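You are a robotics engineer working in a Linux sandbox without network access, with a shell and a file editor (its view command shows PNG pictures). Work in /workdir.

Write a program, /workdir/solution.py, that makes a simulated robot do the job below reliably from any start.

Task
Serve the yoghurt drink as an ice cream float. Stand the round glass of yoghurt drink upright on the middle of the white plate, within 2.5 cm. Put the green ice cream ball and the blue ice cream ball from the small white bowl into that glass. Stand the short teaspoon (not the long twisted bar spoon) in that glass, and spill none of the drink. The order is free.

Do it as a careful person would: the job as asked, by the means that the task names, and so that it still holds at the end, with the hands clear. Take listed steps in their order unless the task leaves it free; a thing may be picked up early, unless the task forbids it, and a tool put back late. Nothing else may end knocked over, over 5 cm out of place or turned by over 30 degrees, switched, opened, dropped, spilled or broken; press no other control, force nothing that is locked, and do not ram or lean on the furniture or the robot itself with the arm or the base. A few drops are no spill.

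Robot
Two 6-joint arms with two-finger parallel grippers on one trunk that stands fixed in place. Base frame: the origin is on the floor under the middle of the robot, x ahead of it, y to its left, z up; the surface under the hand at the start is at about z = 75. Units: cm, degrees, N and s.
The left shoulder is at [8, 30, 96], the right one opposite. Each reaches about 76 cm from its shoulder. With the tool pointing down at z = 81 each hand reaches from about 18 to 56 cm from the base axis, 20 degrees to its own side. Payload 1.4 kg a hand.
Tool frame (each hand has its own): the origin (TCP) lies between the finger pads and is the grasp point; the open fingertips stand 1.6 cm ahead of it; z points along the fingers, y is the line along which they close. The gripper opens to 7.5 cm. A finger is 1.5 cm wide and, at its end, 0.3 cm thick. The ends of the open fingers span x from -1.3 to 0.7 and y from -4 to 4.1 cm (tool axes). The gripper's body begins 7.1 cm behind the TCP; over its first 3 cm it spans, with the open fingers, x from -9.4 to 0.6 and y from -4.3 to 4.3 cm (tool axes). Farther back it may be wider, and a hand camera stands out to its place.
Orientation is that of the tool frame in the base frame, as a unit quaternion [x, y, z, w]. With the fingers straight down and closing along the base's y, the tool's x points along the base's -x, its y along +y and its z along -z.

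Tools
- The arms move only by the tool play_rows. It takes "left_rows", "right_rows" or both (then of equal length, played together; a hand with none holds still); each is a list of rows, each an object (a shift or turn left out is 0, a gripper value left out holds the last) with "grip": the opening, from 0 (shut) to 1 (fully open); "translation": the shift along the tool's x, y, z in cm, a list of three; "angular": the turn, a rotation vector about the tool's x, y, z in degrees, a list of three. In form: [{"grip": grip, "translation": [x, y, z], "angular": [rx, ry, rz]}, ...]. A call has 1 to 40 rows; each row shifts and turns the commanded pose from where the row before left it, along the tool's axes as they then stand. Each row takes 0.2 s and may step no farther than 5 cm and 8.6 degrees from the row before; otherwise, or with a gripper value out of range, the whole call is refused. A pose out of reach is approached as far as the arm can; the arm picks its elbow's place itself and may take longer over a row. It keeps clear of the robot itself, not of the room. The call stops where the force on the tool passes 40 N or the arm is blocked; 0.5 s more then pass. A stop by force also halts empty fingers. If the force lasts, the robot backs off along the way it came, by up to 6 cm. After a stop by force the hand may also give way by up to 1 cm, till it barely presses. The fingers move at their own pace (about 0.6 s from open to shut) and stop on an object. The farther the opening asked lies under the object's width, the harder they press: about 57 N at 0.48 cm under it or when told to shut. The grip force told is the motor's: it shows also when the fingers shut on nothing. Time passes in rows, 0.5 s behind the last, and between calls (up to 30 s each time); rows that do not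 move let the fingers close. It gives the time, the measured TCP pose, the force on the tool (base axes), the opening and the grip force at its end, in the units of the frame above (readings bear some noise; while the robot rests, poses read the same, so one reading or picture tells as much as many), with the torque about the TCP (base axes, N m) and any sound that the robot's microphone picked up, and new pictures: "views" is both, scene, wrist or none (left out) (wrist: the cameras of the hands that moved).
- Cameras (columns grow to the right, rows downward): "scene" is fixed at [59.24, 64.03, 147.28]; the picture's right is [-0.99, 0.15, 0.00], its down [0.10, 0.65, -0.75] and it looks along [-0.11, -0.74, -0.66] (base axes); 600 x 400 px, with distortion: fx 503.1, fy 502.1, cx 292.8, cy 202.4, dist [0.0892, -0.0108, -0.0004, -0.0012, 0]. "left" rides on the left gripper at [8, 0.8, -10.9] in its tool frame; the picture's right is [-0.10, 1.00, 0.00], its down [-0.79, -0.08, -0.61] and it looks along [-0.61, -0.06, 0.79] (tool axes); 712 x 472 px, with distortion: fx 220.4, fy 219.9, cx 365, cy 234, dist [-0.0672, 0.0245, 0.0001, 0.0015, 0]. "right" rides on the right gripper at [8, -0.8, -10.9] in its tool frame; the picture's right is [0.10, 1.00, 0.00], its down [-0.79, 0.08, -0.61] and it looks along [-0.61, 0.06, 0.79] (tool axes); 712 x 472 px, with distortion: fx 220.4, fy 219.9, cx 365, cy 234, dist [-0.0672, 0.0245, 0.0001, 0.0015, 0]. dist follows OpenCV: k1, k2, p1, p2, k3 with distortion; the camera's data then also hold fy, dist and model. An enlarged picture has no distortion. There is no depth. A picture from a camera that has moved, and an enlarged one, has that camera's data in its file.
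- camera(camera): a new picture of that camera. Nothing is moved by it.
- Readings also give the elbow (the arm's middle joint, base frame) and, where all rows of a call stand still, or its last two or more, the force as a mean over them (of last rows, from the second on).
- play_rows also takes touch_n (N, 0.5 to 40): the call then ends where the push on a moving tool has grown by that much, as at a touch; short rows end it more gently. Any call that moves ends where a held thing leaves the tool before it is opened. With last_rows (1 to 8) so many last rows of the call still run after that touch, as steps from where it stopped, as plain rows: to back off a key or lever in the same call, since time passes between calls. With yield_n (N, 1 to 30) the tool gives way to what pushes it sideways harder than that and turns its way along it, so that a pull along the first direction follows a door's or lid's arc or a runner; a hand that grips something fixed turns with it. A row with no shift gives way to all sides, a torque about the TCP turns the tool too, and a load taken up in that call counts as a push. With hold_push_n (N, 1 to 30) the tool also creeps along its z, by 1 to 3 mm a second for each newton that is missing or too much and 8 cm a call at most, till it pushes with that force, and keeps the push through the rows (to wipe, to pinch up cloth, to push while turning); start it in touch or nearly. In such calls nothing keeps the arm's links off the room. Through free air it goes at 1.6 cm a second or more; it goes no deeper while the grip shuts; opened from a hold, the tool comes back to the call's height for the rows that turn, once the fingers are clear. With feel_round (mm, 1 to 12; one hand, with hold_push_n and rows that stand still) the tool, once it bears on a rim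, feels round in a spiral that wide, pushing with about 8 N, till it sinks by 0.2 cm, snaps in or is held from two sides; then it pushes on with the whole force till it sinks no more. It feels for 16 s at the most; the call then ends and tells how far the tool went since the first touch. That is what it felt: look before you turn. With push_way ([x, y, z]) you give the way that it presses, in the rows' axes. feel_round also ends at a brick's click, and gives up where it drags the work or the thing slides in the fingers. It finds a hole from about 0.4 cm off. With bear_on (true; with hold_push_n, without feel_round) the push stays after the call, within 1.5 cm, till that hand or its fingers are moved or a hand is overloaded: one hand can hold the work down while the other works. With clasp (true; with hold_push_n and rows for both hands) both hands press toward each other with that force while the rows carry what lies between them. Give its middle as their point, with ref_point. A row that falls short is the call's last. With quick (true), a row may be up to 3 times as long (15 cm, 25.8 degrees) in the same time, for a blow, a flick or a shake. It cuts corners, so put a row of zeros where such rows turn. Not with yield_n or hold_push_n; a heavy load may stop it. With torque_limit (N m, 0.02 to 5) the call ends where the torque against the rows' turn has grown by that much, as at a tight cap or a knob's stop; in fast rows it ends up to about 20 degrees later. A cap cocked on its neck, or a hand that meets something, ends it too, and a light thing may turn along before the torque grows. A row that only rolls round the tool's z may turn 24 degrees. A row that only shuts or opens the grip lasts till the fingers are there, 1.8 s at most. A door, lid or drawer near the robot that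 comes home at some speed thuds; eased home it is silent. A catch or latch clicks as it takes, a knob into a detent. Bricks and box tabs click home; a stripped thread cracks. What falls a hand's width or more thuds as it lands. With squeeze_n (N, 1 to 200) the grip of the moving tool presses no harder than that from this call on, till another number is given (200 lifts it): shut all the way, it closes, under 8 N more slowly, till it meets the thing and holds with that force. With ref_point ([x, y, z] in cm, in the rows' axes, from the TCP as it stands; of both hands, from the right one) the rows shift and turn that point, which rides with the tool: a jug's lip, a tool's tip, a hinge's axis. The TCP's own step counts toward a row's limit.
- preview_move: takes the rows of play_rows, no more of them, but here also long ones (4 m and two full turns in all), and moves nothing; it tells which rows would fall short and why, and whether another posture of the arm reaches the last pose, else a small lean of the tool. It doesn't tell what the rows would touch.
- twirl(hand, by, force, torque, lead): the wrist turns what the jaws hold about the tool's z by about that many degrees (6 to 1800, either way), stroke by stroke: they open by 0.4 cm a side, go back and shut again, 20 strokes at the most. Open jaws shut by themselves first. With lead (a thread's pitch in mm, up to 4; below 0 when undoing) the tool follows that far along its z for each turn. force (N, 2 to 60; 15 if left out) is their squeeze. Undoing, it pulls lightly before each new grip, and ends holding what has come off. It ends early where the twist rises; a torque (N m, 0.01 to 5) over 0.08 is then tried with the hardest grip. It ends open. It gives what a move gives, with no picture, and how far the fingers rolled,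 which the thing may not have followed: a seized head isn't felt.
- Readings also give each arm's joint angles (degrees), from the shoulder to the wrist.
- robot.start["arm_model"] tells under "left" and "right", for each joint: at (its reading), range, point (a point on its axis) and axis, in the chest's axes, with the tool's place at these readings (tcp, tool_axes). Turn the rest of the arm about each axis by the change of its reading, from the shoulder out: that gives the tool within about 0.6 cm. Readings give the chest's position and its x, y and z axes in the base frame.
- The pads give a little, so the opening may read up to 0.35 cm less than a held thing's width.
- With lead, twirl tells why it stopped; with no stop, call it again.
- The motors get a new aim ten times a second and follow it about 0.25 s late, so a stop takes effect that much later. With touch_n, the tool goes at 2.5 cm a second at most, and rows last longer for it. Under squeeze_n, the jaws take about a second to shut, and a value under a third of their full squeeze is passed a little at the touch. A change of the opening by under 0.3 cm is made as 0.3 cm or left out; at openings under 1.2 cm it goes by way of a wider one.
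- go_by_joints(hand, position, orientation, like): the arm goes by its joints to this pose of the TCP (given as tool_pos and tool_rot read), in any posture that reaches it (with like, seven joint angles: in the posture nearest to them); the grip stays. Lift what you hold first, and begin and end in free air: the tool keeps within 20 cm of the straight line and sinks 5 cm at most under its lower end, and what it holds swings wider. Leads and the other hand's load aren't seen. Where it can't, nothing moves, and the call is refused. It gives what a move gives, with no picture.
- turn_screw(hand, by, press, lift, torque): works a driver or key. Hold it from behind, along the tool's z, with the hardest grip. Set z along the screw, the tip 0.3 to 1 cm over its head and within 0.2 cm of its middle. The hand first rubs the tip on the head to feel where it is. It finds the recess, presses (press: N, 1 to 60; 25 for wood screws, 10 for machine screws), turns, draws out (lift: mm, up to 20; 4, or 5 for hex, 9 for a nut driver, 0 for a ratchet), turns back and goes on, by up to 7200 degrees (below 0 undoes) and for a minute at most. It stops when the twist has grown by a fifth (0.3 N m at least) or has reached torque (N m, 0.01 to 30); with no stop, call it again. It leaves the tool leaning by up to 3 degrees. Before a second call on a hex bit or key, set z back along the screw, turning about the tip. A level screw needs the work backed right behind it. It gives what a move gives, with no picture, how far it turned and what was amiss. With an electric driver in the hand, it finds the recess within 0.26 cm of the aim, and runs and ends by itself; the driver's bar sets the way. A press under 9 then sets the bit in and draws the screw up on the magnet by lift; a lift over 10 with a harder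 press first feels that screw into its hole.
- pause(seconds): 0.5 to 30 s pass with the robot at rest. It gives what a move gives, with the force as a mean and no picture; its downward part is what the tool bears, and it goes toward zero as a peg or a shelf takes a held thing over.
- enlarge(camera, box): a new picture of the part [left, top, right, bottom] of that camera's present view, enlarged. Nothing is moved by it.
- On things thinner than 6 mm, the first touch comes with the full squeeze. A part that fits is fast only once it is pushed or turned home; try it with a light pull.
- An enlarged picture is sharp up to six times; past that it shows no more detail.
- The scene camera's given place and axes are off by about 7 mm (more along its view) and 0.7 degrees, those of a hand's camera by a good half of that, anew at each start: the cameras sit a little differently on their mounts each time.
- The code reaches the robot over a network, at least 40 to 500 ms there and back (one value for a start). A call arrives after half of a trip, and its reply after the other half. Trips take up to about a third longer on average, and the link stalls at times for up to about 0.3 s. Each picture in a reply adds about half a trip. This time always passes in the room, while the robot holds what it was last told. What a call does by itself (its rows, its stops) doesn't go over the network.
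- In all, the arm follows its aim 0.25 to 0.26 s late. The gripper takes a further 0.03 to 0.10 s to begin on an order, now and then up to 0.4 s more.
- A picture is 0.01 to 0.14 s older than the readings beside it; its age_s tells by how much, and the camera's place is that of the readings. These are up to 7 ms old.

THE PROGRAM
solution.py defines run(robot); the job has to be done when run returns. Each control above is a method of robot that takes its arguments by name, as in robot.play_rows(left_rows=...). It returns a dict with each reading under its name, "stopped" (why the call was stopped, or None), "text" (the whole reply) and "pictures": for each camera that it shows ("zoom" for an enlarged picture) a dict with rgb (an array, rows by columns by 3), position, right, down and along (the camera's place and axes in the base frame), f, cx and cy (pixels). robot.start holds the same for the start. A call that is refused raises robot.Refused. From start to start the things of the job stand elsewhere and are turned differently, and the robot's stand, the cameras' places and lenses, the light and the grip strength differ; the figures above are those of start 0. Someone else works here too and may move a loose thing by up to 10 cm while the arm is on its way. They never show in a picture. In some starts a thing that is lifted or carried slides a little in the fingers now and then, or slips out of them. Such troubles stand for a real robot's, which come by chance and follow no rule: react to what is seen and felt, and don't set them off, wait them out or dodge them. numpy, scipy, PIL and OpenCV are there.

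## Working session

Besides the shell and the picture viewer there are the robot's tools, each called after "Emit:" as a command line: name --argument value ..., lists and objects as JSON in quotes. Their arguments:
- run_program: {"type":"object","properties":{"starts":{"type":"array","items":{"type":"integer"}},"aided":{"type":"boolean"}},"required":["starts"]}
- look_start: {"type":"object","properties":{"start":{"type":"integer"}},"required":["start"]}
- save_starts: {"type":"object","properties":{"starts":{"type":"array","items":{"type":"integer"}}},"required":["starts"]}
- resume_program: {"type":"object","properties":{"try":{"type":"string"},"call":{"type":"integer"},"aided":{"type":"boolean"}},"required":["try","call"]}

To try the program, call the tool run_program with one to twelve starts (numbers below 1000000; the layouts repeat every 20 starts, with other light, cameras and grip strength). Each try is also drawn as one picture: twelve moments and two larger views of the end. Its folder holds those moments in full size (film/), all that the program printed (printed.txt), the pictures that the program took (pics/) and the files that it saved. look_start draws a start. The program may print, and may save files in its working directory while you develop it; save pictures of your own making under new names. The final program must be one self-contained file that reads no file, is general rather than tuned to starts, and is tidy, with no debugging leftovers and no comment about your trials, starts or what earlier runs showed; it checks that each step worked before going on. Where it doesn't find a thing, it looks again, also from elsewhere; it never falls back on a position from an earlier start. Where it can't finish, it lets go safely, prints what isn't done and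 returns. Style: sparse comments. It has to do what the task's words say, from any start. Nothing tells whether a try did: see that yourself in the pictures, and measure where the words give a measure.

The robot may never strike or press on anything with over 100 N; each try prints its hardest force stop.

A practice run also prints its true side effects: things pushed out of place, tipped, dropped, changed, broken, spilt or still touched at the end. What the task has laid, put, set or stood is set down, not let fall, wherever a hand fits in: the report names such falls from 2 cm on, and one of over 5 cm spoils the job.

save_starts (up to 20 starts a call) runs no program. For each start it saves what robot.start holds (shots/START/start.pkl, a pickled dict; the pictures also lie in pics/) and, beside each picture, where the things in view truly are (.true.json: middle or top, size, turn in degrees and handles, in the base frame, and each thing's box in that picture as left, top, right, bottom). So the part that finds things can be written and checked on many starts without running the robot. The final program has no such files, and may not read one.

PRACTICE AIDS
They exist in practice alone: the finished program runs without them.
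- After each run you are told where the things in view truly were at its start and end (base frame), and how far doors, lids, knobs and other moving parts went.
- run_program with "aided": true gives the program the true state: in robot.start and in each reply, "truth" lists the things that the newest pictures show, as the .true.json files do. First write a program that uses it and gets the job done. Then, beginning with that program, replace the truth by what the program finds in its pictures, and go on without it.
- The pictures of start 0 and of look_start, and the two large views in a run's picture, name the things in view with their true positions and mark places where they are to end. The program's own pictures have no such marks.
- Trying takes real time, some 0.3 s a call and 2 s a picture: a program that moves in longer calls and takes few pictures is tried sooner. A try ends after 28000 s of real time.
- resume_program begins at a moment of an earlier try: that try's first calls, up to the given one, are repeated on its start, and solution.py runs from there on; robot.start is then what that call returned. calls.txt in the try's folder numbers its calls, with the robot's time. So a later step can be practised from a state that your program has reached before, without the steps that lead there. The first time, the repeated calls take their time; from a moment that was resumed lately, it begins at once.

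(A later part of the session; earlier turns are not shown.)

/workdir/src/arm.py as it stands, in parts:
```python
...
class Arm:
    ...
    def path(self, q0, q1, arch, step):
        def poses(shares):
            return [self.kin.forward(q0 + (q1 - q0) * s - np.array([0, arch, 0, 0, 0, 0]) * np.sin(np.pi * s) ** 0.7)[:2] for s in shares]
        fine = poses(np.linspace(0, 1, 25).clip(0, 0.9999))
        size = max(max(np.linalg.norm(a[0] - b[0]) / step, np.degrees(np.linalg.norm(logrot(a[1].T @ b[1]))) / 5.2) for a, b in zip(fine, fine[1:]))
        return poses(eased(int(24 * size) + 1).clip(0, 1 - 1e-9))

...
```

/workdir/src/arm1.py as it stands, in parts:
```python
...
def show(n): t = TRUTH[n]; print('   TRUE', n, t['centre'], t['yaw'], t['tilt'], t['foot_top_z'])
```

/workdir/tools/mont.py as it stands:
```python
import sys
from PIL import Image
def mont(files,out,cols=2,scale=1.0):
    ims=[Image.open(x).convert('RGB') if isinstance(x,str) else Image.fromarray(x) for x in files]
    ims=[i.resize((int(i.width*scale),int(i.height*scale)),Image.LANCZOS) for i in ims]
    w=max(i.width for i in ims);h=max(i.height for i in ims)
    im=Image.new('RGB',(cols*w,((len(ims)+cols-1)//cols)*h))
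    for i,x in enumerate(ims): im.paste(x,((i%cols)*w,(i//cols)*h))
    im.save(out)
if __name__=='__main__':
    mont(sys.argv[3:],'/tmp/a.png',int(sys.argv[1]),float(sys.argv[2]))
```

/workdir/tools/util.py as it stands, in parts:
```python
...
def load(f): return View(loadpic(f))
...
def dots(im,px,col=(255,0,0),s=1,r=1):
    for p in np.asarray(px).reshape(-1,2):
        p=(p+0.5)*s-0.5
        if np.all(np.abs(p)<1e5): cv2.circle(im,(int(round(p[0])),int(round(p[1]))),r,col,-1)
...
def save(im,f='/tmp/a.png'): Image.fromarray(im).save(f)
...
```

```bash
cd /workdir && cut -c1-200 runs/010_start3/moves.txt | awk 'NR>=1' | sed 's/ F=\[[^]]*\]//' 
```

```text
    . 1 r n=5 p=[ 31.07 -18.46 102.59] lag=[-0.08  0.09 -0.04] [ 0.1  0.3 -0.4] w=7.51 0.1  
    . 2 r n=15 p=[ 23.85 -51.19 102.44] lag=[ 0.1  -0.01 -0.19] [-0.1  0.1  0. ] w=7.51 0.2  
    . 3 l n=8 p=[ 27.09  12.11 102.48] lag=[-0.05 -0.07 -0.14] [0.5 0.4 0.4] w=7.51 0.1  
    . 4 l n=2 p=[ 23.84   8.85 102.52] lag=[ 0.08  0.03 -0.1 ] [0.2 0.2 0.4] w=7.51 0.0  
[5 9s] survey plate 1.09 [36.4 -4.6] d=[-0.6 -1.5]
[5 9s] survey bowl 0.96 [ 38.4 -25.2] d=[-0.6 -1.2]
[5 9s] survey glass 1.05 [74.6 -7.4] d=[-0.6 -1.5]
    . 6 r n=18 p=[ 27.42 -12.42 102.65] lag=[ 0.22 -0.14  0.02] [ 0.3 -0.1 -0.2] w=7.51 0.0  
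    . 7 r n=5 p=[33.88 -6.76 92.  ] lag=[0.19 0.11 0.37] [ 0.5 -0.4 -0.2] w=7.51 0.0  
[8 15s] fit plate [37.06 -3.32 75.07] tilt [-1.2 -0.2] score 0.77  d=[ 0.06 -0.22  0.07] tcp [33.82 -6.79 91.97]
    . 9 r n=13 p=[64.55 -9.78 89.5 ] lag=[-0.11 -0.01  0.26] [0.  0.2 0.2] w=7.51 0.0  
[10 20s] fit glass [74.87 -6.48 75.31] tilt [-3.4 -0.1] score 0.72  d=[-0.33 -0.58  0.31] tcp [64.48 -9.81 89.44]
    . 11 r n=5 p=[69.16 -8.41 85.82] lag=[-0.08  0.04  0.49] [ 0.2 -0.6 -0.1] w=7.51 0.0  
    . 12 r n=1 p=[69.15 -8.45 85.74] lag=[-0.07  0.04  0.64] [ 0.3 -0.5 -0. ] w=7.51 0.0  
    . 13 r n=1 p=[69.22 -8.45 85.52] lag=[0.02 0.04 0.57] [ 0.2 -0.5 -0.1] w=7.51 0.1  
[14 23s] fit glass [74.93 -6.32 75.41] tilt [-3.6 -0.4] score 0.75  d=[-0.27 -0.42  0.41] tcp [69.14 -8.47 85.48]
    . 15 r n=3 p=[72.38 -7.29 84.54] lag=[ 0.12 -0.01  0.68] [ 0.3 -0.5 -0. ] w=7.51 0.1  
    . 16 r n=1 p=[72.43 -7.24 84.51] lag=[ 0.26 -0.02  0.76] [ 0.3 -0.7  0.1] w=7.51 0.0  
    . 17 r n=1 p=[72.37 -7.18 84.43] lag=[0.35 0.04 0.76] [ 0.3 -0.5 -0. ] w=7.51 0.0  
[18 27s] fit glass [74.9  -6.04 75.46] tilt [-3.6 -0.4] score 0.76  d=[-0.3  -0.14  0.46] tcp [72.31 -7.2  84.37]
    . 19 r n=5 p=[74.74 -6.02 83.68] lag=[0.19 0.06 1.04] [ 0.5 -1.   0.4] w=7.51 0.0  
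    . 20 r n=1 p=[74.91 -5.94 83.37] lag=[0.19 0.17 1.01] [ 0.6 -1.   0.4] w=7.51 0.2  
[21 30s] fit glass [75.12 -5.8  75.43] tilt [-3.4 -0.5] score 0.79  d=[-0.18  0.    0.43] tcp [74.86 -5.95 83.32]
    . 22 r n=4 p=[74.95 -5.84 83.45] lag=[0.23 0.27 1.09] [ 0.5 -1.   0.4] w=7.1 31.2  
[23 32s] fit glass [75.14 -5.88 75.48] tilt [-3.4 -0.5] score 0.77  d=[-0.26  0.02  0.48] tcp [74.89 -5.91 83.39]
[23 32s] route right pitch 70 hang [ 0.19 -0.04 -7.97] turn 21 height 86.2
    . 24 r n=6 p=[74.25 -6.22 83.61] lag=[ 0.01  0.05 -1.25] [-0.1  0.7  0.3] w=7.1 30.9  
    . 25 r n=6 p=[73.71 -6.25 83.78] lag=[-0.76 -0.19 -3.58] [-1.3  3.8  0.1] w=7.1 31.5  
    . 26 r n=6 p=[73.98 -6.29 84.8 ] lag=[-1.26 -0.47 -5.03] [-2.3  6.3 -0.1] w=7.1 31.6  
    . 27 r n=4 p=[74.65 -5.89 86.52] lag=[-1.09 -0.36 -4.75] [-2.2  6.2  0.1] w=7.1 31.1  
    . 28 r n=8 p=[65.55 -5.38 87.28] lag=[-0.75 -0.48 -3.92] [-1.8  5.5 -0.6] w=7.1 31.4  
    . 29 r n=9 p=[55.76 -4.6  87.17] lag=[-0.75 -0.47 -3.13] [-2.3  4.9 -0.4] w=7.1 31.0  
    . 30 r n=8 p=[46.41 -4.03 86.71] lag=[-0.65 -0.52 -2.73] [-2.7  4.6 -0.1] w=7.1 31.1  
    . 31 r n=8 p=[36.8  -3.54 86.67] lag=[-0.72 -0.71 -2.3 ] [-3.2  3.7  0. ] w=7.1 31.6  
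[32 49s] fit plate [36.72 -2.96 75.55] tilt [-3.1 -1.5] score 0.73  d=[-0.28  0.14  0.55] tcp [36.76 -3.61 86.6 ]
    . 33 r n=2 p=[36.45 -3.12 86.71] lag=[-0.8  -0.85 -2.26] [-3.1  3.3  0.4] w=7.1 30.9  
    . 34 r n=2 p=[36.5  -2.96 86.77] lag=[-0.79 -0.77 -1.8 ] [-3.   3.   0.1] w=7.1 31.5  
    . 35 r n=2 p=[36.44 -2.99 86.45] lag=[-0.86 -0.78 -1.72] [-3.2  3.3  0.2] w=7.1 30.9  
    . 36 r n=2 p=[36.47 -2.94 86.16] lag=[-0.88 -0.73 -1.61] [-3.2  3.2  0. ] w=7.1 30.9  
    . 37 r n=2 p=[36.56 -2.99 85.61] lag=[-0.82 -0.75 -1.76] [-3.2  3.3  0. ] w=7.1 31.3  
    . 38 r n=2 p=[36.58 -2.97 85.25] lag=[-0.78 -0.74 -1.72] [-3.1  3.3 -0.1] w=7.1 31.4  
    . 39 r n=2 p=[36.6  -2.91 84.92] lag=[-0.73 -0.67 -1.65] [-3.1  3.2 -0. ] w=7.1 31.0  
    . 40 r n=2 p=[36.62 -2.82 84.61] lag=[-0.66 -0.53 -1.56] [-2.8  2.9  0.1] w=7.1 30.6  
    . 41 r n=2 p=[36.7  -2.9  84.27] lag=[-0.52 -0.51 -1.5 ] [-2.8  2.9 -0.1] w=7.1 31.3  
    . 42 r n=2 p=[36.73 -2.87 84.22] lag=[-0.39 -0.43 -1.15] [-2.4  2.5 -0.1] w=7.1 31.4  
    . 43 r n=2 p=[36.75 -2.83 84.23] lag=[-0.24 -0.32 -0.74] [-1.8  1.8  0.1] w=7.1 30.8  
[43 61s] set down True [0.23 0.16 0.11]
    . 44 r n=2 p=[36.9  -2.67 84.7 ] lag=[-0.09 -0.16 -0.27] [-0.9  0.8 -0. ] w=7.51 0.0  
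    . 45 r n=5 p=[36.46 -2.97 87.48] lag=[0.23 0.19 0.01] [-0.1 -0.1  0.2] w=7.51 0.0  
    . 46 r n=4 p=[34.28 -5.02 92.83] lag=[0.32 0.1  0.36] [ 0.1 -0.4  0.1] w=7.51 0.0  
    . 47 r n=13 p=[34.17 -5.35 92.27] lag=[-0.11 -0.15  0.04] [ 0.  -0.4  0.2] w=7.51 0.0  
[48 68s] fit glass [37.87 -2.46 75.91] tilt [-1.1 -0.1] score 0.67  d=[-0.03 -0.36  0.31] tcp [34.12 -5.39 92.27]
[48 68s] fit plate [36.82 -3.26 74.99] tilt [0.  0.6] score 0.79  d=[-0.18 -0.16 -0.01] tcp [34.12 -5.39 92.27]
[48 68s] off the middle [1.06 0.8  0.92]
    . 49 r n=8 p=[ 36.04 -24.52  89.79] lag=[ 0.04 -0.04  0.12] [-0.2  0.6  0.2] w=7.51 0.0  
[50 72s] fit bowl [ 39.1  -24.46  75.05] tilt [-2.3 -1. ] score 0.58  d=[ 0.1  -0.46  0.05] tcp [ 36.   -24.56  89.79]
[50 72s] fit green [ 38.21 -26.59  76.75] tilt [0. 0.] score 0.87 0.77 d=[ 0.21 -0.59  0.05] tcp [ 36.   -24.56  89.79]
[50 72s] fit blue [ 40.21 -22.69  76.75] tilt [0. 0.] score 0.81 0.77 d=[ 0.21 -0.69  0.05] tcp [ 36.   -24.56  89.79]
[50 72s] ball grasp right 0.36 z [ 0.  0. -1.] x [-0.41 -0.91  0.  ]
    . 51 r n=11 p=[ 38.08 -26.83  87.72] lag=[-0.05 -0.06  0.07] [ 0.1 -0.4 -0.4] w=3.89 0.1  
[52 76s] fit bowl [ 38.78 -24.35  74.88] tilt [-1.3  0.6] score 0.75  d=[-0.22 -0.35 -0.12] tcp [ 38.04 -26.89  87.7 ]
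[52 76s] fit green [ 37.72 -26.39  76.57] tilt [0. 0.] score 0.72 0.74 d=[-0.28 -0.39 -0.13] tcp [ 38.04 -26.89  87.7 ]
[52 76s] fit blue [ 39.76 -22.44  76.58] tilt [0. 0.] score 0.7 0.71 d=[-0.24 -0.44 -0.12] tcp [ 38.04 -26.89  87.7 ]
    . 53 r n=6 p=[ 37.73 -26.47  81.1 ] lag=[0.04 0.02 0.5 ] [ 0.2 -0.5  0.1] w=3.89 0.0  
    . 54 r n=1 p=[ 37.72 -26.56  80.67] lag=[0.12 0.01 0.49] [ 0.2 -0.5  0. ] w=3.89 0.1  
[55 80s] fit bowl [ 38.7  -24.34  75.14] tilt [ 1.3 -0.2] score 0.64  d=[-0.3  -0.34  0.14] tcp [ 37.67 -26.62  80.66]
[55 80s] fit green [ 37.7  -26.31  76.85] tilt [0. 0.] score 0.57 0.65 d=[-0.3  -0.31  0.15] tcp [ 37.67 -26.62  80.66]
[55 80s] fit blue [ 39.79 -22.11  76.83] tilt [0. 0.] score 0.58 0.66 d=[-0.21 -0.11  0.13] tcp [ 37.67 -26.62  80.66]
    . 56 r n=6 p=[ 37.97 -26.47  77.8 ] lag=[0.48 0.06 0.55] [ 0.5 -0.8 -0. ] w=3.89 0.0  
    . 57 r n=1 p=[ 37.85 -26.41  77.6 ] lag=[0.73 0.16 0.4 ] [ 0.6 -0.9  0. ] w=3.89 0.1  
    . 58 r n=1 p=[ 37.7  -26.41  77.5 ] lag=[0.82 0.27 0.16] [ 0.7 -1.1  0.1] w=3.89 0.1  
    . 59 r n=1 p=[ 37.6  -26.49  77.61] lag=[0.81 0.29 0.03] [ 0.7 -1.1  0. ] w=3.89 0.0  
    . 61 r n=7 p=[ 37.04 -26.7   77.56] lag=[ 0.25  0.08 -0.02] [0.1 0.1 0.1] w=1.81 5.5  
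    . 63 r n=11 p=[ 36.6  -26.76  87.56] lag=[-0.19  0.02 -0.46] [0.  1.2 0.3] w=1.81 5.3  
    . 64 r n=19 p=[37.58 -2.94 91.06] lag=[-0.   -0.23  0.15] [-0.1  0.1  0. ] w=1.81 5.1  
[65 96s] fit glass [37.56 -2.16 76.27] tilt [-1.1 -0.4] score 0.66  d=[-0.34 -0.06  0.67] tcp [37.55 -2.96 91.11]
    . 66 r n=5 p=[37.47 -2.17 88.6 ] lag=[0.2  0.02 0.67] [ 0.4 -0.4  0.1] w=1.81 5.3  
    . 67 r n=1 p=[37.31 -2.33 88.01] lag=[0.24 0.1  0.61] [ 0.3 -0.2  0.2] w=1.81 5.6  
[68 99s] fit glass [37.5  -2.15 76.19] tilt [-0.7 -0.2] score 0.65  d=[-0.4  -0.05  0.59] tcp [37.28 -2.37 87.97]
    . 69 r n=5 p=[37.26 -2.33 84.67] lag=[0.29 0.17 0.69] [ 0.5 -0.4  0.1] w=1.81 5.7  
[70 102s]    TRUE green [37.8, -2.2, 83.8] yaw -117.0 tilt 15 [82.2, 85.3]
    . 71 r n=4 p=[37.26 -2.33 84.67] lag=[0.29 0.17 0.69] [ 0.5 -0.5  0.1] w=2.41 0.0  
    . 72 r n=9 p=[36.91 -2.68 90.26] lag=[-0.06 -0.18 -0.72] [-0.5  0.8  0.2] w=2.41 0.1  
[73 106s]    TRUE green [37.8, -2.2, 78.5] yaw -116.0 tilt 17 [76.9, 80.1]
    . 74 r n=9 p=[ 35.87 -24.91  89.59] lag=[ 0.24 -0.04 -0.23] [-0.3  0.3  0.1] w=7.47 0.1  
[75 108s] fit bowl [ 38.5  -24.4   74.99] tilt [-0.3 -0. ] score 0.56  d=[-0.2   0.   -0.01] tcp [ 35.86 -24.93  89.56]
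[75 108s] fit green [ 39.21 -28.28  76.69] tilt [0. 0.] score 0.02 0.03 d=[  1.41 -26.08  -1.81] tcp [ 35.86 -24.93  89.56]
[75 108s] fit blue [ 39.81 -22.45  76.7 ] tilt [0. 0.] score 0.77 0.77 d=[ 0.01 -0.15 -0.  ] tcp [ 35.86 -24.93  89.56]
[75 108s] ball grasp right 0.22 z [ 0.25  0.23 -0.94] x [-0.84 -0.42 -0.33]
    . 76 r n=4 p=[ 39.32 -22.81  87.51] lag=[-0.09 -0.06  0.03] [-0.1  0.2 -0.1] w=4.37 0.1  
[77 112s] fit bowl [ 38.3  -24.29  74.86] tilt [-0.5  1.8] score 0.6  d=[-0.4   0.11 -0.14] tcp [ 39.29 -22.86  87.51]
[77 112s] fit green [ 39.59 -27.88  76.56] tilt [0. 0.] score 0.01 0.04 d=[  1.79 -25.68  -1.94] tcp [ 39.29 -22.86  87.51]
[77 112s] fit blue [ 39.26 -22.23  76.56] tilt [0. 0.] score 0.79 0.75 d=[-0.54  0.07 -0.14] tcp [ 39.29 -22.86  87.51]
    . 78 r n=6 p=[ 39.26 -22.55  80.85] lag=[ 0.28 -0.1   0.33] [ 0.  -0.5  0.2] w=3.77 0.1  
    . 79 r n=1 p=[ 39.05 -22.49  80.55] lag=[ 0.44 -0.08  0.32] [ 0.1 -0.6  0.2] w=3.77 0.1  
    . 80 r n=1 p=[ 38.76 -22.45  80.46] lag=[ 0.31 -0.02  0.23] [ 0.  -0.1  0.3] w=3.77 0.0  
    . 81 r n=1 p=[ 38.76 -22.48  80.45] lag=[0.17 0.01 0.12] [ 0.  -0.1  0.3] w=3.77 0.0  
[82 117s] fit bowl [ 38.5  -24.1   74.78] tilt [-0.6  0.6] score 0.55  d=[-0.2   0.3  -0.22] tcp [ 38.7  -22.53  80.41]
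[82 117s] fit green [ 39.14 -28.02  76.48] tilt [0. 0.] score 0.08 0.03 d=[  1.34 -25.82  -2.02] tcp [ 38.7  -22.53  80.41]
[82 117s] fit blue [ 39.53 -22.13  76.49] tilt [0. 0.] score 0.68 0.78 d=[-0.27  0.17 -0.21] tcp [ 38.7  -22.53  80.41]
    . 83 r n=7 p=[ 39.26 -22.36  77.81] lag=[0.29 0.06 0.66] [ 0.2 -0.4  0.3] w=3.77 0.1  
    . 84 r n=2 p=[ 39.32 -22.32  77.7 ] lag=[0.47 0.16 1.09] [ 0.3 -0.5  0.3] w=3.77 0.0  
    . 86 r n=7 p=[ 39.33 -22.39  77.3 ] lag=[0.48 0.09 0.69] [ 0.2 -0.8  0. ] w=1.74 6.0  
    . 88 r n=11 p=[ 38.56 -22.6   86.71] lag=[-0.29 -0.12 -0.6 ] [-0.1  1.2 -0.1] w=1.74 5.7  
    . 89 r n=16 p=[37.25 -2.59 91.31] lag=[ 0.04 -0.19  0.12] [ 0.6 -0.   0.1] w=1.74 5.9  
[90 131s] fit glass [37.59 -2.14 76.12] tilt [-1.  -0.3] score 0.65  d=[-0.31 -0.04  0.52] tcp [37.2  -2.64 91.29]
    . 91 r n=5 p=[37.42 -2.09 88.32] lag=[0.16 0.12 0.52] [ 0.8 -0.2  0.1] w=1.74 5.9  
    . 92 r n=1 p=[37.16 -2.46 87.61] lag=[0.01 0.05 0.21] [ 0.4  0.2 -0.1] w=1.74 5.5  
    . 93 r n=1 p=[37.12 -2.47 87.69] lag=[-0.17 -0.03 -0.02] [0.2 0.3 0. ] w=1.74 5.6  
    . 94 r n=1 p=[37.34 -2.35 87.97] lag=[-0.13  0.02  0.02] [0.4 0.1 0. ] w=1.74 6.0  
[95 136s] fit glass [37.5  -2.26 76.2 ] tilt [-1.4  0.4] score 0.68  d=[-0.4  -0.16  0.6 ] tcp [37.28 -2.41 87.94]
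    . 96 r n=5 p=[37.62 -2.15 85.26] lag=[0.28 0.38 0.69] [ 0.7 -0.2 -0.1] w=1.74 6.1  
[97 138s]    TRUE blue [38.1, -1.8, 84.3] yaw -102.0 tilt 31 [82.4, 86.1]
    . 98 r n=4 p=[37.62 -2.14 85.18] lag=[0.28 0.39 0.61] [ 0.7 -0.2 -0.1] w=2.37 0.0  
    . 99 r n=9 p=[37.13 -2.71 90.65] lag=[-0.21 -0.18 -0.92] [-0.5  1.1 -0. ] w=2.37 0.1  
[100 143s]    TRUE blue [39.1, -1.2, 78.6] yaw 29.0 tilt 118 [76.9, 80.3]
    . 101 r n=7 p=[ 27.12 -11.58 102.49] lag=[ 0.34  0.21 -0.14] [ 0.3 -0.2  0.2] w=2.37 0.1  
    . 102 r n=18 p=[ 23.96 -51.11 102.54] lag=[ 0.21  0.07 -0.09] [-0.1  0.2  0.2] w=2.37 0.1  
[103 149s] guess spoon 0.66 [34.  21.6] d=[ 0.1 -2. ]
    . 104 l n=7 p=[ 32.89  23.32 102.33] lag=[ 0.06 -0.02 -0.29] [ 0.1  0.2 -0.2] w=7.51 0.0  
    . 105 l n=5 p=[31.4  23.69 90.61] lag=[-0.03  0.   -0.04] [ 0.2  0.5 -0.3] w=7.51 0.1  
[106 157s] fit spoon [34.04 23.13 75.  ] 192 score 0.69 d=[ 0.14 -0.47  0.  ] -1 tcp [31.44 23.68 90.57]
[106 157s] TROUBLE the teaspoon is out of reach
    . 107 l n=5 p=[ 32.72  23.29 102.52] lag=[-0.11 -0.05 -0.1 ] [ 0.  -0.  -0.1] w=7.51 0.0  
    . 108 l n=7 p=[ 23.9    8.81 102.82] lag=[ 0.14 -0.01  0.2 ] [-0.3  0.2  0.3] w=7.51 0.1  
[109 164s] guess spoon 0.66 [34.  21.6] d=[ 0.1 -2. ]
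    . 110 l n=13 p=[ 33.01  36.01 102.43] lag=[ 0.03 -0.01 -0.19] [ 0.3  0.1 -0. ] w=7.51 0.1  
    . 111 l n=16 p=[31.05 30.59 89.03] lag=[0.11 0.09 0.03] [0.4 0.4 0.5] w=7.51 0.0  
[112 175s] fit spoon [34.91 22.01 75.  ] 204 score 0.57 d=[ 1.01 -1.59  0.  ] 11 tcp [31.1  30.58 89.06]
[112 175s] TROUBLE the teaspoon is out of reach
    . 113 l n=16 p=[ 32.83  35.79 102.55] lag=[-0.15 -0.23 -0.07] [-0.3 -0.3 -0.8] w=7.51 0.0  
    . 114 l n=13 p=[ 23.74   9.05 102.66] lag=[-0.02  0.23  0.04] [-0.2 -0.   0.2] w=7.51 0.0  
[115 185s] guess spoon 0.66 [34.  21.6] d=[ 0.1 -2. ]
    . 116 l n=13 p=[ 33.04  35.82 102.43] lag=[ 0.06 -0.2  -0.19] [ 0.2  0.1 -0.3] w=7.51 0.1  
    . 117 l n=16 p=[30.85 30.61 88.95] lag=[-0.09  0.11 -0.05] [0.3 0.5 0.4] w=7.51 0.0  
[118 196s] fit spoon [35.04 23.51 75.  ] 186 score 0.59 d=[ 1.14 -0.09  0.  ] -7 tcp [30.92 30.58 88.96]
[118 196s] TROUBLE the teaspoon is out of reach
    . 119 l n=14 p=[35.1   0.28 93.68] lag=[0.07 0.01 0.26] [-0.4 -0.3 -0.4] w=7.51 0.1  
[120 203s] fit glass [37.16 -2.01 76.06] tilt [ 3.5 -0.6] score 0.66  d=[-0.74  0.09  0.46] tcp [35.15  0.26 93.69]
[120 203s] fit plate [35.47 -1.77 75.09] tilt [3.2 1. ] score 0.59  d=[-1.53  1.33  0.09] tcp [35.15  0.26 93.69]
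[120 203s] off the middle [ 1.69 -0.24  0.97]
    . 121 l n=6 p=[ 25.48  10.04 102.53] lag=[ 0.17 -0.18 -0.09] [-0.   0.  -0.1] w=7.51 0.2  
    . 122 l n=1 p=[ 23.78   8.65 102.55] lag=[ 0.02 -0.17 -0.07] [0.  0.2 0. ] w=7.51 0.0  
[122 206s] spent {'play_rows': (88, 714), 'camera': (34, 73)} 824
```

```bash
cd /workdir && cut -c1-200 runs/010_start4/moves.txt | sed 's/ F=\[[^]]*\]//' | awk '/set down/{f=1} f'; python3 -c "
import pickle,numpy as np
st=pickle.load(open('shots/0/start.pkl','rb'))
for s in ('left','right'): print(s, np.round(st['arm_model'][s]['axis'],2).tolist(), st['arm_model'][s]['range'], st['arm_model'][s]['at'])"
```

```text
[38 52s] set down True [0.31 0.22 0.14]
    . 39 r n=2 p=[44.68 -4.47 86.57] lag=[-0.11  0.15  0.17] [ 0.1  0.3 -0.1] w=7.5 0.1  
    . 40 r n=5 p=[44.   -4.91 88.85] lag=[ 0.04  0.26 -0.05] [ 0.4  0.  -0.1] w=7.5 0.1  
    . 41 r n=4 p=[41.53 -6.54 94.03] lag=[0.06 0.31 0.13] [ 0.4 -0.1 -0.3] w=7.5 0.1  
    . 42 r n=9 p=[41.53 -6.71 92.42] lag=[-0.01 -0.04  0.19] [ 0.5 -0.2 -0.1] w=7.5 0.0  
[43 59s] fit glass [44.82 -4.26 75.86] tilt [-2.6  2.3] score 0.67  d=[-0.18  0.74  0.26] tcp [41.5  -6.73 92.41]
[43 59s] fit plate [43.73 -5.34 74.83] tilt [-1.   1.4] score 0.77  d=[-0.57  0.66 -0.17] tcp [41.5  -6.73 92.41]
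[43 59s] off the middle [1.09 1.08 1.03]
    . 44 r n=8 p=[ 30.35 -25.3   89.65] lag=[ 0.    0.13 -0.02] [-0.1  0.3  0.2] w=7.5 0.1  
[45 62s] fit bowl [ 34.27 -23.49  75.67] tilt [-0.2  0.1] score 0.6  d=[0.27 0.51 0.67] tcp [ 30.34 -25.3   89.6 ]
[45 62s] fit green [ 33.54 -25.56  77.36] tilt [0. 0.] score 0.79 0.79 d=[0.54 0.44 0.66] tcp [ 30.34 -25.3   89.6 ]
[45 62s] fit blue [ 35.42 -21.47  77.37] tilt [0. 0.] score 0.7 0.74 d=[0.42 0.53 0.67] tcp [ 30.34 -25.3   89.6 ]
[45 62s] ball grasp right 0.42 z [ 0.  0. -1.] x [-0.36 -0.93  0.  ]
    . 46 r n=12 p=[ 33.24 -25.81  88.29] lag=[-0.23 -0.06  0.03] [ 0.3 -0.4 -0.8] w=3.85 0.0  
[47 67s] fit bowl [ 34.21 -23.67  75.06] tilt [-2.3  0.3] score 0.69  d=[0.21 0.33 0.06] tcp [ 33.21 -25.84  88.25]
[47 67s] fit green [ 33.29 -25.56  76.75] tilt [0. 0.] score 0.67 0.72 d=[0.29 0.44 0.05] tcp [ 33.21 -25.84  88.25]
[47 67s] fit blue [ 35.33 -21.98  76.75] tilt [0. 0.] score 0.65 0.66 d=[0.33 0.02 0.05] tcp [ 33.21 -25.84  88.25]
    . 48 r n=7 p=[ 33.68 -25.61  81.08] lag=[0.24 0.05 0.25] [ 0.3 -0.4 -0.7] w=3.85 0.1  
    . 49 r n=1 p=[ 33.11 -25.74  80.65] lag=[0.13 0.03 0.04] [ 0.1  0.1 -0.5] w=3.85 0.0  
    . 50 r n=1 p=[ 33.04 -25.72  80.68] lag=[-0.05  0.02 -0.14] [ 0.   0.2 -0.5] w=3.85 0.2  
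    . 51 r n=1 p=[ 33.05 -25.74  80.8 ] lag=[-0.22 -0.   -0.2 ] [ 0.1  0.3 -0.6] w=3.85 0.0  
[52 72s] fit bowl [ 33.92 -23.62  74.92] tilt [-0.6  2.1] score 0.67  d=[-0.08  0.38 -0.08] tcp [ 33.03 -25.83  80.79]
[52 72s] fit green [ 32.96 -25.62  76.62] tilt [0. 0.] score 0.6 0.72 d=[-0.04  0.38 -0.08] tcp [ 33.03 -25.83  80.79]
[52 72s] fit blue [ 34.91 -21.38  76.6 ] tilt [0. 0.] score 0.6 0.7 d=[-0.09  0.62 -0.1 ] tcp [ 33.03 -25.83  80.79]
    . 53 r n=7 p=[ 33.25 -25.76  78.03] lag=[0.1  0.03 0.31] [ 0.3 -0.4 -0.5] w=3.85 0.2  
    . 54 r n=2 p=[ 33.17 -25.69  77.63] lag=[0.35 0.14 0.41] [ 0.5 -0.8 -0.5] w=3.85 0.1  
    . 55 r n=1 p=[ 33.15 -25.58  77.44] lag=[0.57 0.35 0.33] [ 0.8 -1.1 -0.3] w=3.84 0.0  
    . 56 r n=1 p=[ 32.94 -25.79  77.27] lag=[0.58 0.35 0.08] [ 0.7 -1.  -0.3] w=3.84 0.0  
    . 58 r n=7 p=[ 32.49 -25.99  77.16] lag=[ 0.13  0.15 -0.03] [ 0.3 -0.4 -0.2] w=1.81 5.1  
    . 60 r n=11 p=[ 32.07 -26.16  87.66] lag=[-0.29 -0.02 -0.37] [-0.1  0.8 -0.3] w=1.81 5.3  
    . 61 r n=18 p=[44.58 -4.67 91.15] lag=[ 0.08 -0.2   0.29] [ 0.1 -0.3  0.1] w=1.81 4.7  
[62 88s] fit glass [44.8  -4.21 76.34] tilt [-2.3  1.8] score 0.66  d=[-0.2   0.79  0.74] tcp [44.57 -4.62 91.11]
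    . 63 r n=5 p=[44.57 -4.31 88.61] lag=[ 0.17 -0.08  0.76] [ 0.4 -0.7 -0. ] w=1.81 5.2  
    . 64 r n=1 p=[44.45 -4.43 87.96] lag=[ 0.14 -0.09  0.58] [ 0.3 -0.6 -0. ] w=1.81 4.3  
    . 65 r n=1 p=[44.42 -4.34 88.  ] lag=[ 0.07 -0.    0.44] [ 0.4 -0.5 -0. ] w=1.81 5.3  
    . 66 r n=1 p=[44.46 -4.41 87.98] lag=[0.05 0.01 0.27] [ 0.5 -0.5 -0.1] w=1.81 5.4  
[67 93s] fit glass [44.74 -4.31 76.28] tilt [-2.2  1.8] score 0.64  d=[-0.26  0.69  0.68] tcp [44.41 -4.44 87.95]
    . 68 r n=5 p=[44.55 -4.46 84.99] lag=[0.18 0.08 0.58] [ 0.5 -0.6 -0.2] w=1.81 5.3  
    . 69 r n=1 p=[44.28 -4.42 84.55] lag=[0.04 0.19 0.44] [ 0.4 -0.4 -0.1] w=1.81 5.7  
    . 70 r n=1 p=[44.36 -4.53 84.52] lag=[-0.01  0.18  0.28] [ 0.4 -0.4 -0.3] w=1.81 5.2  
    . 71 r n=1 p=[44.34 -4.6  84.55] lag=[-0.09  0.11  0.14] [ 0.3 -0.3 -0.3] w=1.81 4.9  
[72 97s]    TRUE green [44.5, -5.3, 83.2] yaw -125.0 tilt 14 [81.6, 84.7]
    . 73 r n=4 p=[44.35 -4.58 84.6 ] lag=[-0.08  0.13  0.19] [ 0.2 -0.3 -0.3] w=2.39 0.0  
    . 74 r n=9 p=[44.2  -4.79 90.52] lag=[-0.23 -0.08 -0.89] [-0.4  0.8 -0.3] w=2.39 0.1  
[75 101s]    TRUE green [44.4, -5.4, 78.5] yaw -124.0 tilt 16 [76.9, 80.0]
    . 76 r n=9 p=[ 30.88 -24.21  89.53] lag=[-0.    0.1  -0.06] [-0.2  0.7  0.2] w=7.48 0.1  
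[77 104s] fit bowl [ 33.79 -23.76  75.53] tilt [0.  0.6] score 0.61  d=[0.19 0.64 0.53] tcp [ 30.87 -24.21  89.47]
[77 104s] fit green [ 35.29 -27.46  77.23] tilt [0. 0.] score 0.0 0.03 d=[ -9.11 -22.06  -1.27] tcp [ 30.87 -24.21  89.47]
[77 104s] fit blue [ 35.01 -21.69  77.23] tilt [0. 0.] score 0.73 0.73 d=[0.31 0.71 0.53] tcp [ 30.87 -24.21  89.47]
[77 104s] ball grasp right 0.17 z [ 0.24  0.25 -0.94] x [-0.82 -0.47 -0.33]
    . 78 r n=5 p=[ 34.41 -21.93  87.92] lag=[-0.22  0.07 -0.09] [-0.   0.2 -0.3] w=5.26 0.1  
[79 107s] fit bowl [ 33.84 -23.85  75.14] tilt [-0.4  2.3] score 0.6  d=[0.24 0.55 0.14] tcp [ 34.36 -21.97  87.88]
[79 107s] fit green [ 34.34 -27.76  76.84] tilt [0. 0.] score 0.01 0.04 d=[-10.06 -22.36  -1.66] tcp [ 34.36 -21.97  87.88]
[79 107s] fit blue [ 34.84 -21.66  76.84] tilt [0. 0.] score 0.81 0.72 d=[0.14 0.74 0.14] tcp [ 34.36 -21.97  87.88]
    . 80 r n=6 p=[ 34.79 -21.98  81.23] lag=[0.07 0.05 0.3 ] [-0.1 -0.1 -0.3] w=3.77 0.1  
    . 81 r n=1 p=[ 34.54 -22.01  80.81] lag=[0.12 0.01 0.28] [-0.  -0.3 -0.3] w=3.77 0.2  
[82 110s] fit bowl [ 33.75 -24.04  75.13] tilt [-0.9  3.5] score 0.54  d=[0.15 0.36 0.13] tcp [ 34.51 -22.03  80.76]
[82 110s] fit green [ 35.46 -27.67  76.83] tilt [0. 0.] score 0.01 0.03 d=[ -8.94 -22.27  -1.67] tcp [ 34.51 -22.03  80.76]
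[82 110s] fit blue [ 34.66 -21.87  76.84] tilt [0. 0.] score 0.62 0.74 d=[-0.04  0.53  0.14] tcp [ 34.51 -22.03  80.76]
    . 83 r n=7 p=[ 34.61 -21.93  78.  ] lag=[0.4  0.25 0.63] [ 0.4 -0.6 -0.1] w=3.77 0.0  
    . 84 r n=2 p=[ 34.6  -21.98  77.95] lag=[0.67 0.44 0.94] [ 0.9 -0.8 -0.3] w=3.77 0.1  
    . 86 r n=7 p=[ 34.58 -22.21  77.55] lag=[0.65 0.21 0.54] [ 0.3 -1.5 -0.4] w=1.9 3.6  
    . 88 r n=11 p=[ 33.6  -22.33  86.83] lag=[-0.33  0.09 -0.63] [-0.2  0.7 -0.4] w=1.92 4.6  
    . 89 r n=16 p=[44.3  -4.63 91.5 ] lag=[-0.12 -0.1   0.22] [ 0.5 -0.2  0. ] w=1.92 4.2  
[90 124s] fit glass [44.64 -4.38 76.53] tilt [-2.8  2.3] score 0.66  d=[-0.36  0.62  0.93] tcp [44.27 -4.66 91.43]
    . 91 r n=5 p=[44.46 -4.56 88.75] lag=[ 0.02 -0.07  0.63] [ 0.7 -0.5 -0.1] w=1.9 3.6  
    . 92 r n=1 p=[44.29 -4.64 88.13] lag=[-0.01 -0.11  0.43] [ 0.5 -0.2  0. ] w=1.9 3.6  
    . 93 r n=1 p=[44.28 -4.65 88.13] lag=[-0.05 -0.17  0.23] [ 0.4 -0.1  0. ] w=1.9 3.8  
    . 94 r n=1 p=[44.25 -4.62 88.26] lag=[-0.12 -0.2   0.15] [ 0.4 -0.1  0. ] w=1.9 3.7  
[95 129s] fit glass [44.68 -4.29 76.28] tilt [-2.6  2.8] score 0.7  d=[-0.32  0.71  0.68] tcp [44.2  -4.65 88.23]
    . 96 r n=6 p=[44.67 -4.3  85.28] lag=[0.18 0.   0.75] [ 0.7 -0.5  0. ] w=1.9 3.8  
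[97 131s]    TRUE blue [45.1, -5.0, 84.0] yaw -118.0 tilt 18 [82.4, 85.7]
    . 98 r n=4 p=[44.71 -4.24 85.16] lag=[0.22 0.06 0.63] [ 0.7 -0.6  0. ] w=2.51 0.0  
    . 99 r n=9 p=[44.24 -4.52 90.65] lag=[-0.25 -0.22 -0.88] [-0.   0.6  0.1] w=2.51 0.0  
[100 135s]    TRUE blue [45.1, -5.1, 78.6] yaw -57.0 tilt 90 [77.1, 80.1]
    . 101 r n=8 p=[ 29.07 -14.51 102.5 ] lag=[ 0.07  0.14 -0.12] [ 0.1 -0.1 -0.4] w=2.51 0.0  
    . 102 r n=17 p=[ 23.76 -51.31 102.59] lag=[-0.01 -0.13 -0.03] [-0.4 -0.2  0.4] w=2.51 0.2  
[103 141s] guess spoon 0.67 [28.4 13.8] d=[3.1 0.5]
    . 104 l n=2 p=[ 25.74  10.78 102.6 ] lag=[-0.21 -0.07 -0.02] [ 0.1 -0.1 -0.4] w=7.5 0.1  
    . 105 l n=5 p=[22.7  13.75 90.76] lag=[ 0.09 -0.3   0.11] [ 0.3  0.1 -0. ] w=7.5 0.0  
[106 149s] fit spoon [26.51 13.37 75.  ] 198 score 0.7 d=[1.21 0.07 0.  ] -1 tcp [22.71 13.82 90.72]
[106 149s] spoon plan left z [-0.4  -0.13 -0.91] entry pitch 53 heading -42
    . 107 l n=15 p=[29.68 14.61 86.68] lag=[-0.1   0.18 -0.02] [ 0.2 -0.7 -0.5] w=3.16 0.1  
[108 155s] fit spoon [25.39 13.87 75.  ] -162 score 0.77 d=[0.09 0.57 0.  ] -1 tcp [29.64 14.62 86.67]
    . 109 l n=8 p=[29.09 14.84 80.19] lag=[0.34 0.09 0.46] [ 0.2 -0.8 -0.2] w=3.16 0.0  
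[110 158s] fit spoon [12.89  1.37 75.  ] -170 score 0.0 d=[-7.01 -4.73  0.3 ] -16 tcp [29.04 14.84 80.19]
    . 111 l n=6 p=[28.69 14.99 86.96] lag=[-0.06  0.24 -0.58] [ 0.7  0.5 -0.3] w=3.16 0.1  
[111 160s] TROUBLE the teaspoon is not where it was
    . 112 l n=10 p=[ 31.98  20.73 102.16] lag=[-0.07  0.02 -0.46] [-0.1  0.8  0.3] w=3.16 0.0  
    . 113 l n=6 p=[ 23.92   8.44 102.52] lag=[ 0.14 -0.38 -0.1 ] [-0.2  0.3  0.4] w=3.16 0.1  
[114 164s] guess spoon 0.48 [23.4  6.6] d=[3.5 0.5]
    . 115 r n=23 p=[ 25.65 -10.42 102.61] lag=[ 9.25 -6.04 -0.01] [  0.2   0.5 -23.8] w=2.51 0.1  ['right hand out of reach, approached as far as the arm can: row 18 (row 18: the arm
    . 116 r n=7 p=[ 25.49 -10.54 102.48] lag=[  6.73 -12.    11.83] [ -4.2   3.3 -23.5] w=7.5 0.0  ['right hand out of reach, approached as far as the arm can: row 1 (row 1: the arm 
[117 174s] fit spoon [20.89  9.54 75.  ] 204 score 0.73 d=[0.99 3.44 0.3 ] -2 tcp [ 25.47 -10.56 102.46]
[117 174s] spoon plan left z [-0.39 -0.17 -0.91] entry pitch 53 heading -42
    . 118 r n=19 p=[ 24.17 -51.08 102.65] lag=[0.4  0.1  0.03] [-0.2 -0.5  0.7] w=7.5 0.0  
    . 119 l n=5 p=[ 30.44  17.05 102.3 ] lag=[-0.1  -0.21 -0.32] [ 0.   0.4 -0.3] w=3.16 0.1  
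    . 120 l n=13 p=[24.11 10.95 86.9 ] lag=[0.09 0.01 0.19] [ 0.1 -0.9 -0.3] w=3.16 0.0  
[121 186s] fit spoon [21.14  7.17 75.  ] -154 score 0.47 d=[1.24 1.07 0.3 ] 0 tcp [24.04 10.97 86.89]
    . 122 l n=1 p=[23.74 11.13 87.35] lag=[-0.28  0.19 -0.46] [ 0.9  0.4 -0.4] w=3.16 0.1  
[122 188s] TROUBLE the teaspoon is not where it was
    . 123 l n=13 p=[ 30.65  17.03 102.16] lag=[ 0.11 -0.23 -0.46] [0.  0.9 0.4] w=3.16 0.1  
    . 124 l n=5 p=[ 24.01   8.74 102.5 ] lag=[ 0.23 -0.08 -0.12] [0.2 0.2 0.6] w=3.16 0.0  
[125 193s] guess spoon 0.49 [23.6  6.8] d=[3.7 0.7]
    . 126 l n=3 p=[ 19.73   5.77 102.43] lag=[ 0.17 -0.13 -0.19] [0.2 0.2 0.4] w=3.16 0.1  
    . 127 l n=5 p=[18.46  7.6  90.64] lag=[-0.12 -0.05 -0.01] [0.3 0.2 0.3] w=7.46 0.0  
[128 200s] fit spoon [21.59  5.49 75.  ] 216 score 0.52 d=[ 1.69 -0.61  0.3 ] 10 tcp [18.49  7.6  90.63]
[128 200s] spoon plan left z [-0.34 -0.25 -0.91] entry pitch 53 heading -42
    . 129 l n=21 p=[24.29  7.57 86.63] lag=[-0.08  0.05 -0.08] [ 0.3 -0.7 -0.7] w=3.16 0.1  
[130 207s] fit spoon [20.96  6.74 75.  ] -152 score 0.54 d=[1.06 0.64 0.3 ] 2 tcp [24.26  7.58 86.62]
    . 131 l n=7 p=[24.03  8.07 79.9 ] lag=[-0.03 -0.26  0.12] [-0.3 -0.   0. ] w=3.16 0.0  
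[132 210s] fit spoon [20.34  6.62 75.  ] -152 score 0.48 d=[0.44 0.52 0.3 ] 2 tcp [23.95  8.12 79.9 ]
    . 133 l n=6 p=[23.79  8.45 87.37] lag=[-0.27  0.12 -0.51] [ 0.3  1.1 -0. ] w=3.16 0.0  
[133 212s] TROUBLE the teaspoon is not where it was
    . 134 l n=16 p=[42.16 -1.92 93.72] lag=[0.12 0.02 0.21] [-0.6  0.1  0.4] w=7.5 0.2  
[135 216s] fit glass [44.81 -5.47 75.98] tilt [2.  3.3] score 0.69  d=[-0.19 -0.47  0.38] tcp [42.16 -1.91 93.71]
[135 216s] fit plate [43.81 -4.98 74.78] tilt [-1.6 -0.1] score 0.53  d=[-0.49  1.02 -0.22] tcp [42.16 -1.91 93.71]
[135 216s] off the middle [ 1.01 -0.49  1.2 ]
    . 136 l n=8 p=[ 26.82  11.34 102.52] lag=[ 0.13 -0.32 -0.1 ] [-0.3  0.   0.2] w=7.5 0.0  
    . 137 l n=2 p=[ 23.83   8.74 102.35] lag=[ 0.05 -0.08 -0.27] [0.1 0.3 0.5] w=7.5 0.0  
[137 220s] spent {'play_rows': (98, 806), 'camera': (39, 75)} 922
left [[0.0, 0.0, -1.0], [0.0, 1.0, 0.0], [0.0, 0.0, 0.0], [0.0, 1.0, 0.0], [0.0, 1.0, 0.0], [1.0, -0.0, 0.0], [-0.0, 0.0, 1.0]] [[-148.0, 173.0], [-88.0, 118.0], [0.0, 0.0], [2.0, 175.0], [-88.0, 88.0], [2.0, 178.0], [-118.0, 118.0]] [0.26, 4.8, 0.0, 87.99, 87.16, 89.72, -0.3]
right [[0.0, 0.0, 1.0], [-0.45, 0.89, 0.0], [0.0, 0.0, 0.0], [-0.45, 0.89, 0.0], [-0.45, 0.89, 0.0], [-0.89, -0.45, 0.01], [-0.01, 0.0, -1.0]] [[-148.0, 173.0], [-88.0, 118.0], [0.0, 0.0], [2.0, 175.0], [-88.0, 88.0], [2.0, 178.0], [-118.0, 118.0]] [26.73, 9.16, 0.0, 83.14, 88.33, 89.63, 26.65]
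```

```bash
cd /workdir && ls runs/010_start4/pics | grep png | tail -16 | tr '\n' ' '; python3 tools/mont.py 3 0.75 runs/010_start4/pics/{106_left,108_left,110_left,114_scene,121_left,128_left,130_left,132_left}.png runs/010_start3/pics/106_left.png
```

```text
109_right.png 115_right.png 117_right.png 121_right.png 124_scene.png 127_left.png 130_left.png 132_left.png 137_scene.png 141_right.png 146_left.png 150_scene.png 153_left.png 156_left.png 158_left.png 161_left.png Traceback (most recent call last):
  File "/workdir/tools/mont.py", line 11, in <module>
    mont(sys.argv[3:],'/tmp/a.png',int(sys.argv[1]),float(sys.argv[2]))
    ~~~~^^^^^^^^^^^^^^^^^^^^^^^^^^^^^^^^^^^^^^^^^^^^^^^^^^^^^^^^^^^^^^^
  File "/workdir/tools/mont.py", line 4, in mont
    ims=[Image.open(x).convert('RGB') if isinstance(x,str) else Image.fromarray(x) for x in files]
         ~~~~~~~~~~^^^
    fp = builtins.open(filename, "rb")
FileNotFoundError: [Errno 2] No such file or directory: 'runs/010_start4/pics/106_left.png'
```

View /tmp/a.png

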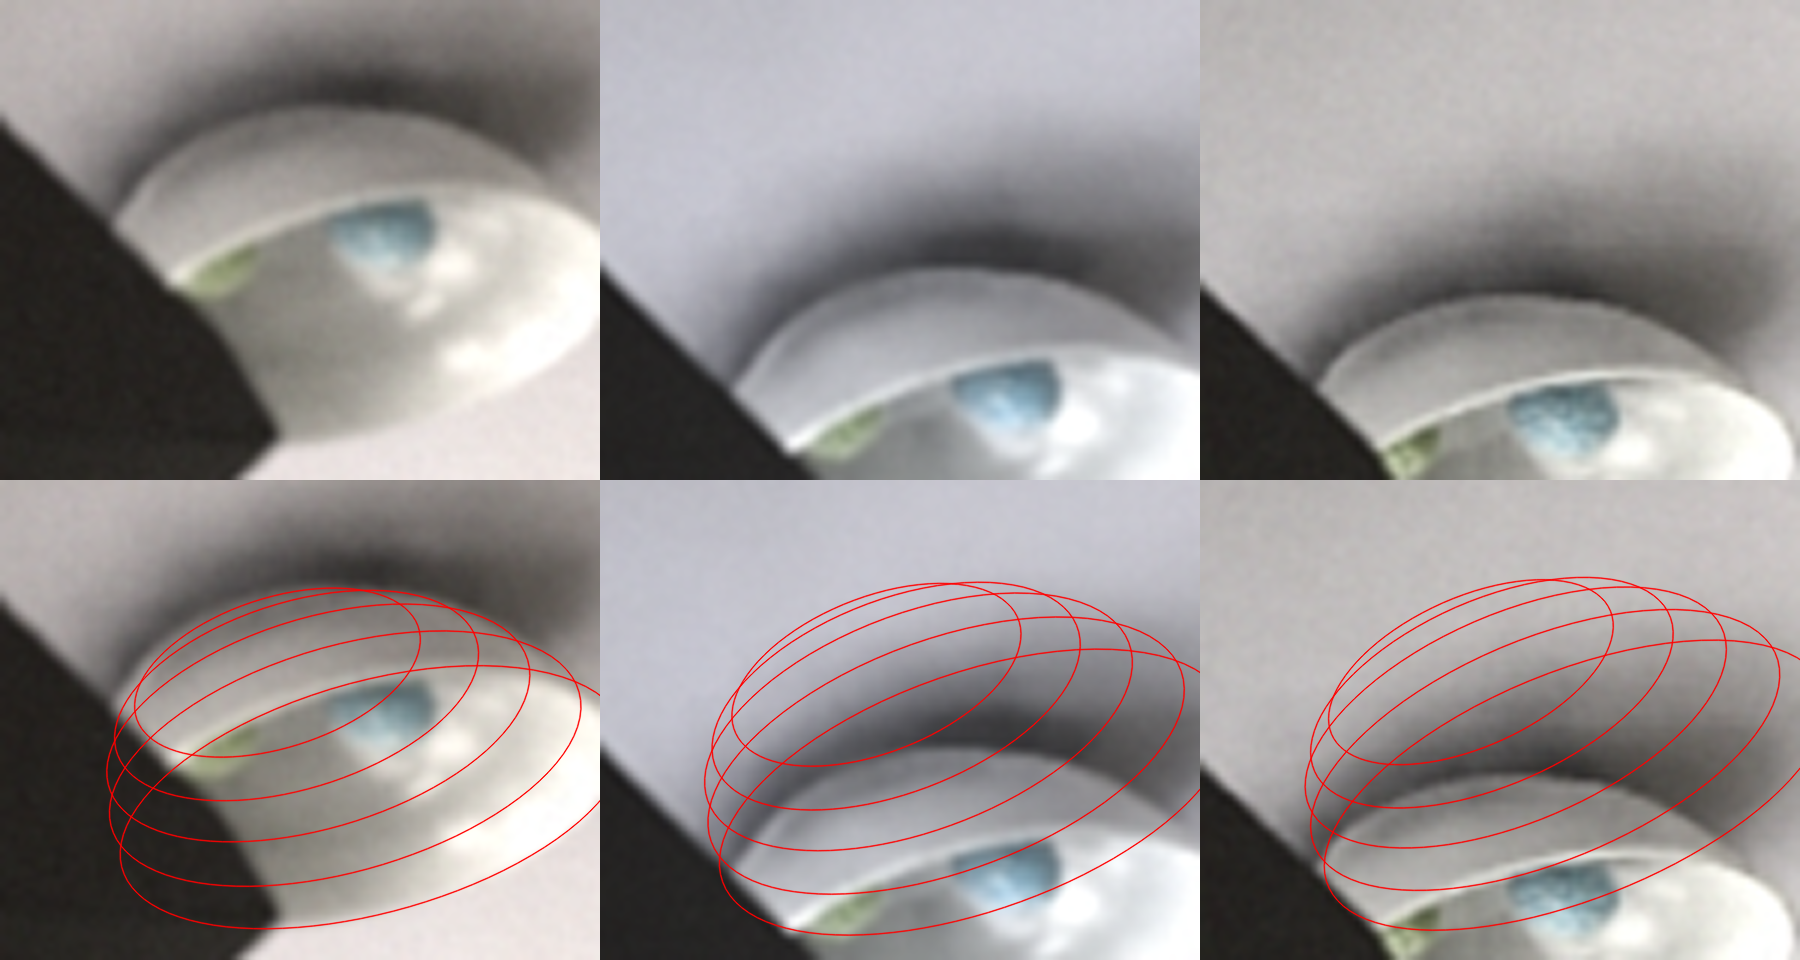

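```bash
cd /workdir && head -12 runs/010_start4/calls.txt | cut -c1-150; ls runs/010_start4/pics | head -20 | tr '\n' ' '
cat >> tools/util.py <<'E'
def pics_of(run):
    d=glob.glob(f'/workdir/runs/{run}')[0]
    ns=[int(l.split()[0].rstrip(':.')) for l in open(d+'/calls.txt') if l[:1].strip().isdigit() or l.strip()[:1].isdigit() if 'camera' in l]
    fs=sorted(f for f in glob.glob(d+'/pics/*.png') if not os.path.basename(f).startswith('000'))
    return dict(zip(ns,fs))
E
cat > tools/show.py <<'E'
# show.py cols scale run:n,n,n ...   (draws fit outlines)
import sys; sys.path.insert(0,'/workdir/tools')
from util import *
cols,sc=int(sys.argv[1]),float(sys.argv[2]); ims=[]
for a in sys.argv[3:]:
    run,ns=a.split(':'); run=run.replace('_','_start'); P=pics_of(run)
    try: F=pickle.load(open(f'/workdir/runs/{run}/fits.pkl','rb'))
    except Exception: F=[]
    for n in ns.split(','):
        raw=n.endswith('r'); n=int(n.rstrip('r'))
        im=np.array(Image.open(P[n]).convert('RGB')); im=cv2.resize(im,None,fx=sc,fy=sc,interpolation=cv2.INTER_AREA if sc<1 else cv2.INTER_CUBIC)
        for f in F:
            if f['n']==n and not raw: dots(im,f['px'][::2 if len(f['px'])>40 else 1],(255,0,0) if f['score']>0.45 else (0,0,255),s=sc,r=1)
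        c=np.zeros((int(472*sc),int(712*sc),3),np.uint8); h,w=min(im.shape[0],c.shape[0]),min(im.shape[1],c.shape[1]); c[:h,:w]=im[:h,:w]
        cv2.putText(c,f'{run[:3]}/{run[9:]} #{n}',(4,14),0,0.45,(255,255,0),1); ims.append(c)
while len(ims)%cols: ims.append(ims[0]*0)
save(np.vstack([np.hstack(ims[i:i+cols]) for i in range(0,len(ims),cols)]))
E
python3 tools/show.py 3 0.75 010_4:106,108,110,114,121,128,130,132 010_3:106
```

```text
1 2.3 s play_rows
2 6.3 s play_rows
3 8.9 s play_rows
4 8.9 s camera
5 13.3 s play_rows
6 15.5 s play_rows
7 15.6 s camera
8 18.4 s play_rows
9 18.4 s camera
10 20.7 s play_rows
11 20.7 s camera
12 22.5 s play_rows
000_left.json 000_left.png 000_right.json 000_right.png 000_scene.json 000_scene.png 005_scene.json 005_scene.png 009_right.json 009_right.png 011_right.json 011_right.png 014_right.json 014_right.png 017_right.json 017_right.png 023_right.json 023_right.png 027_right.json 027_right.png 
```

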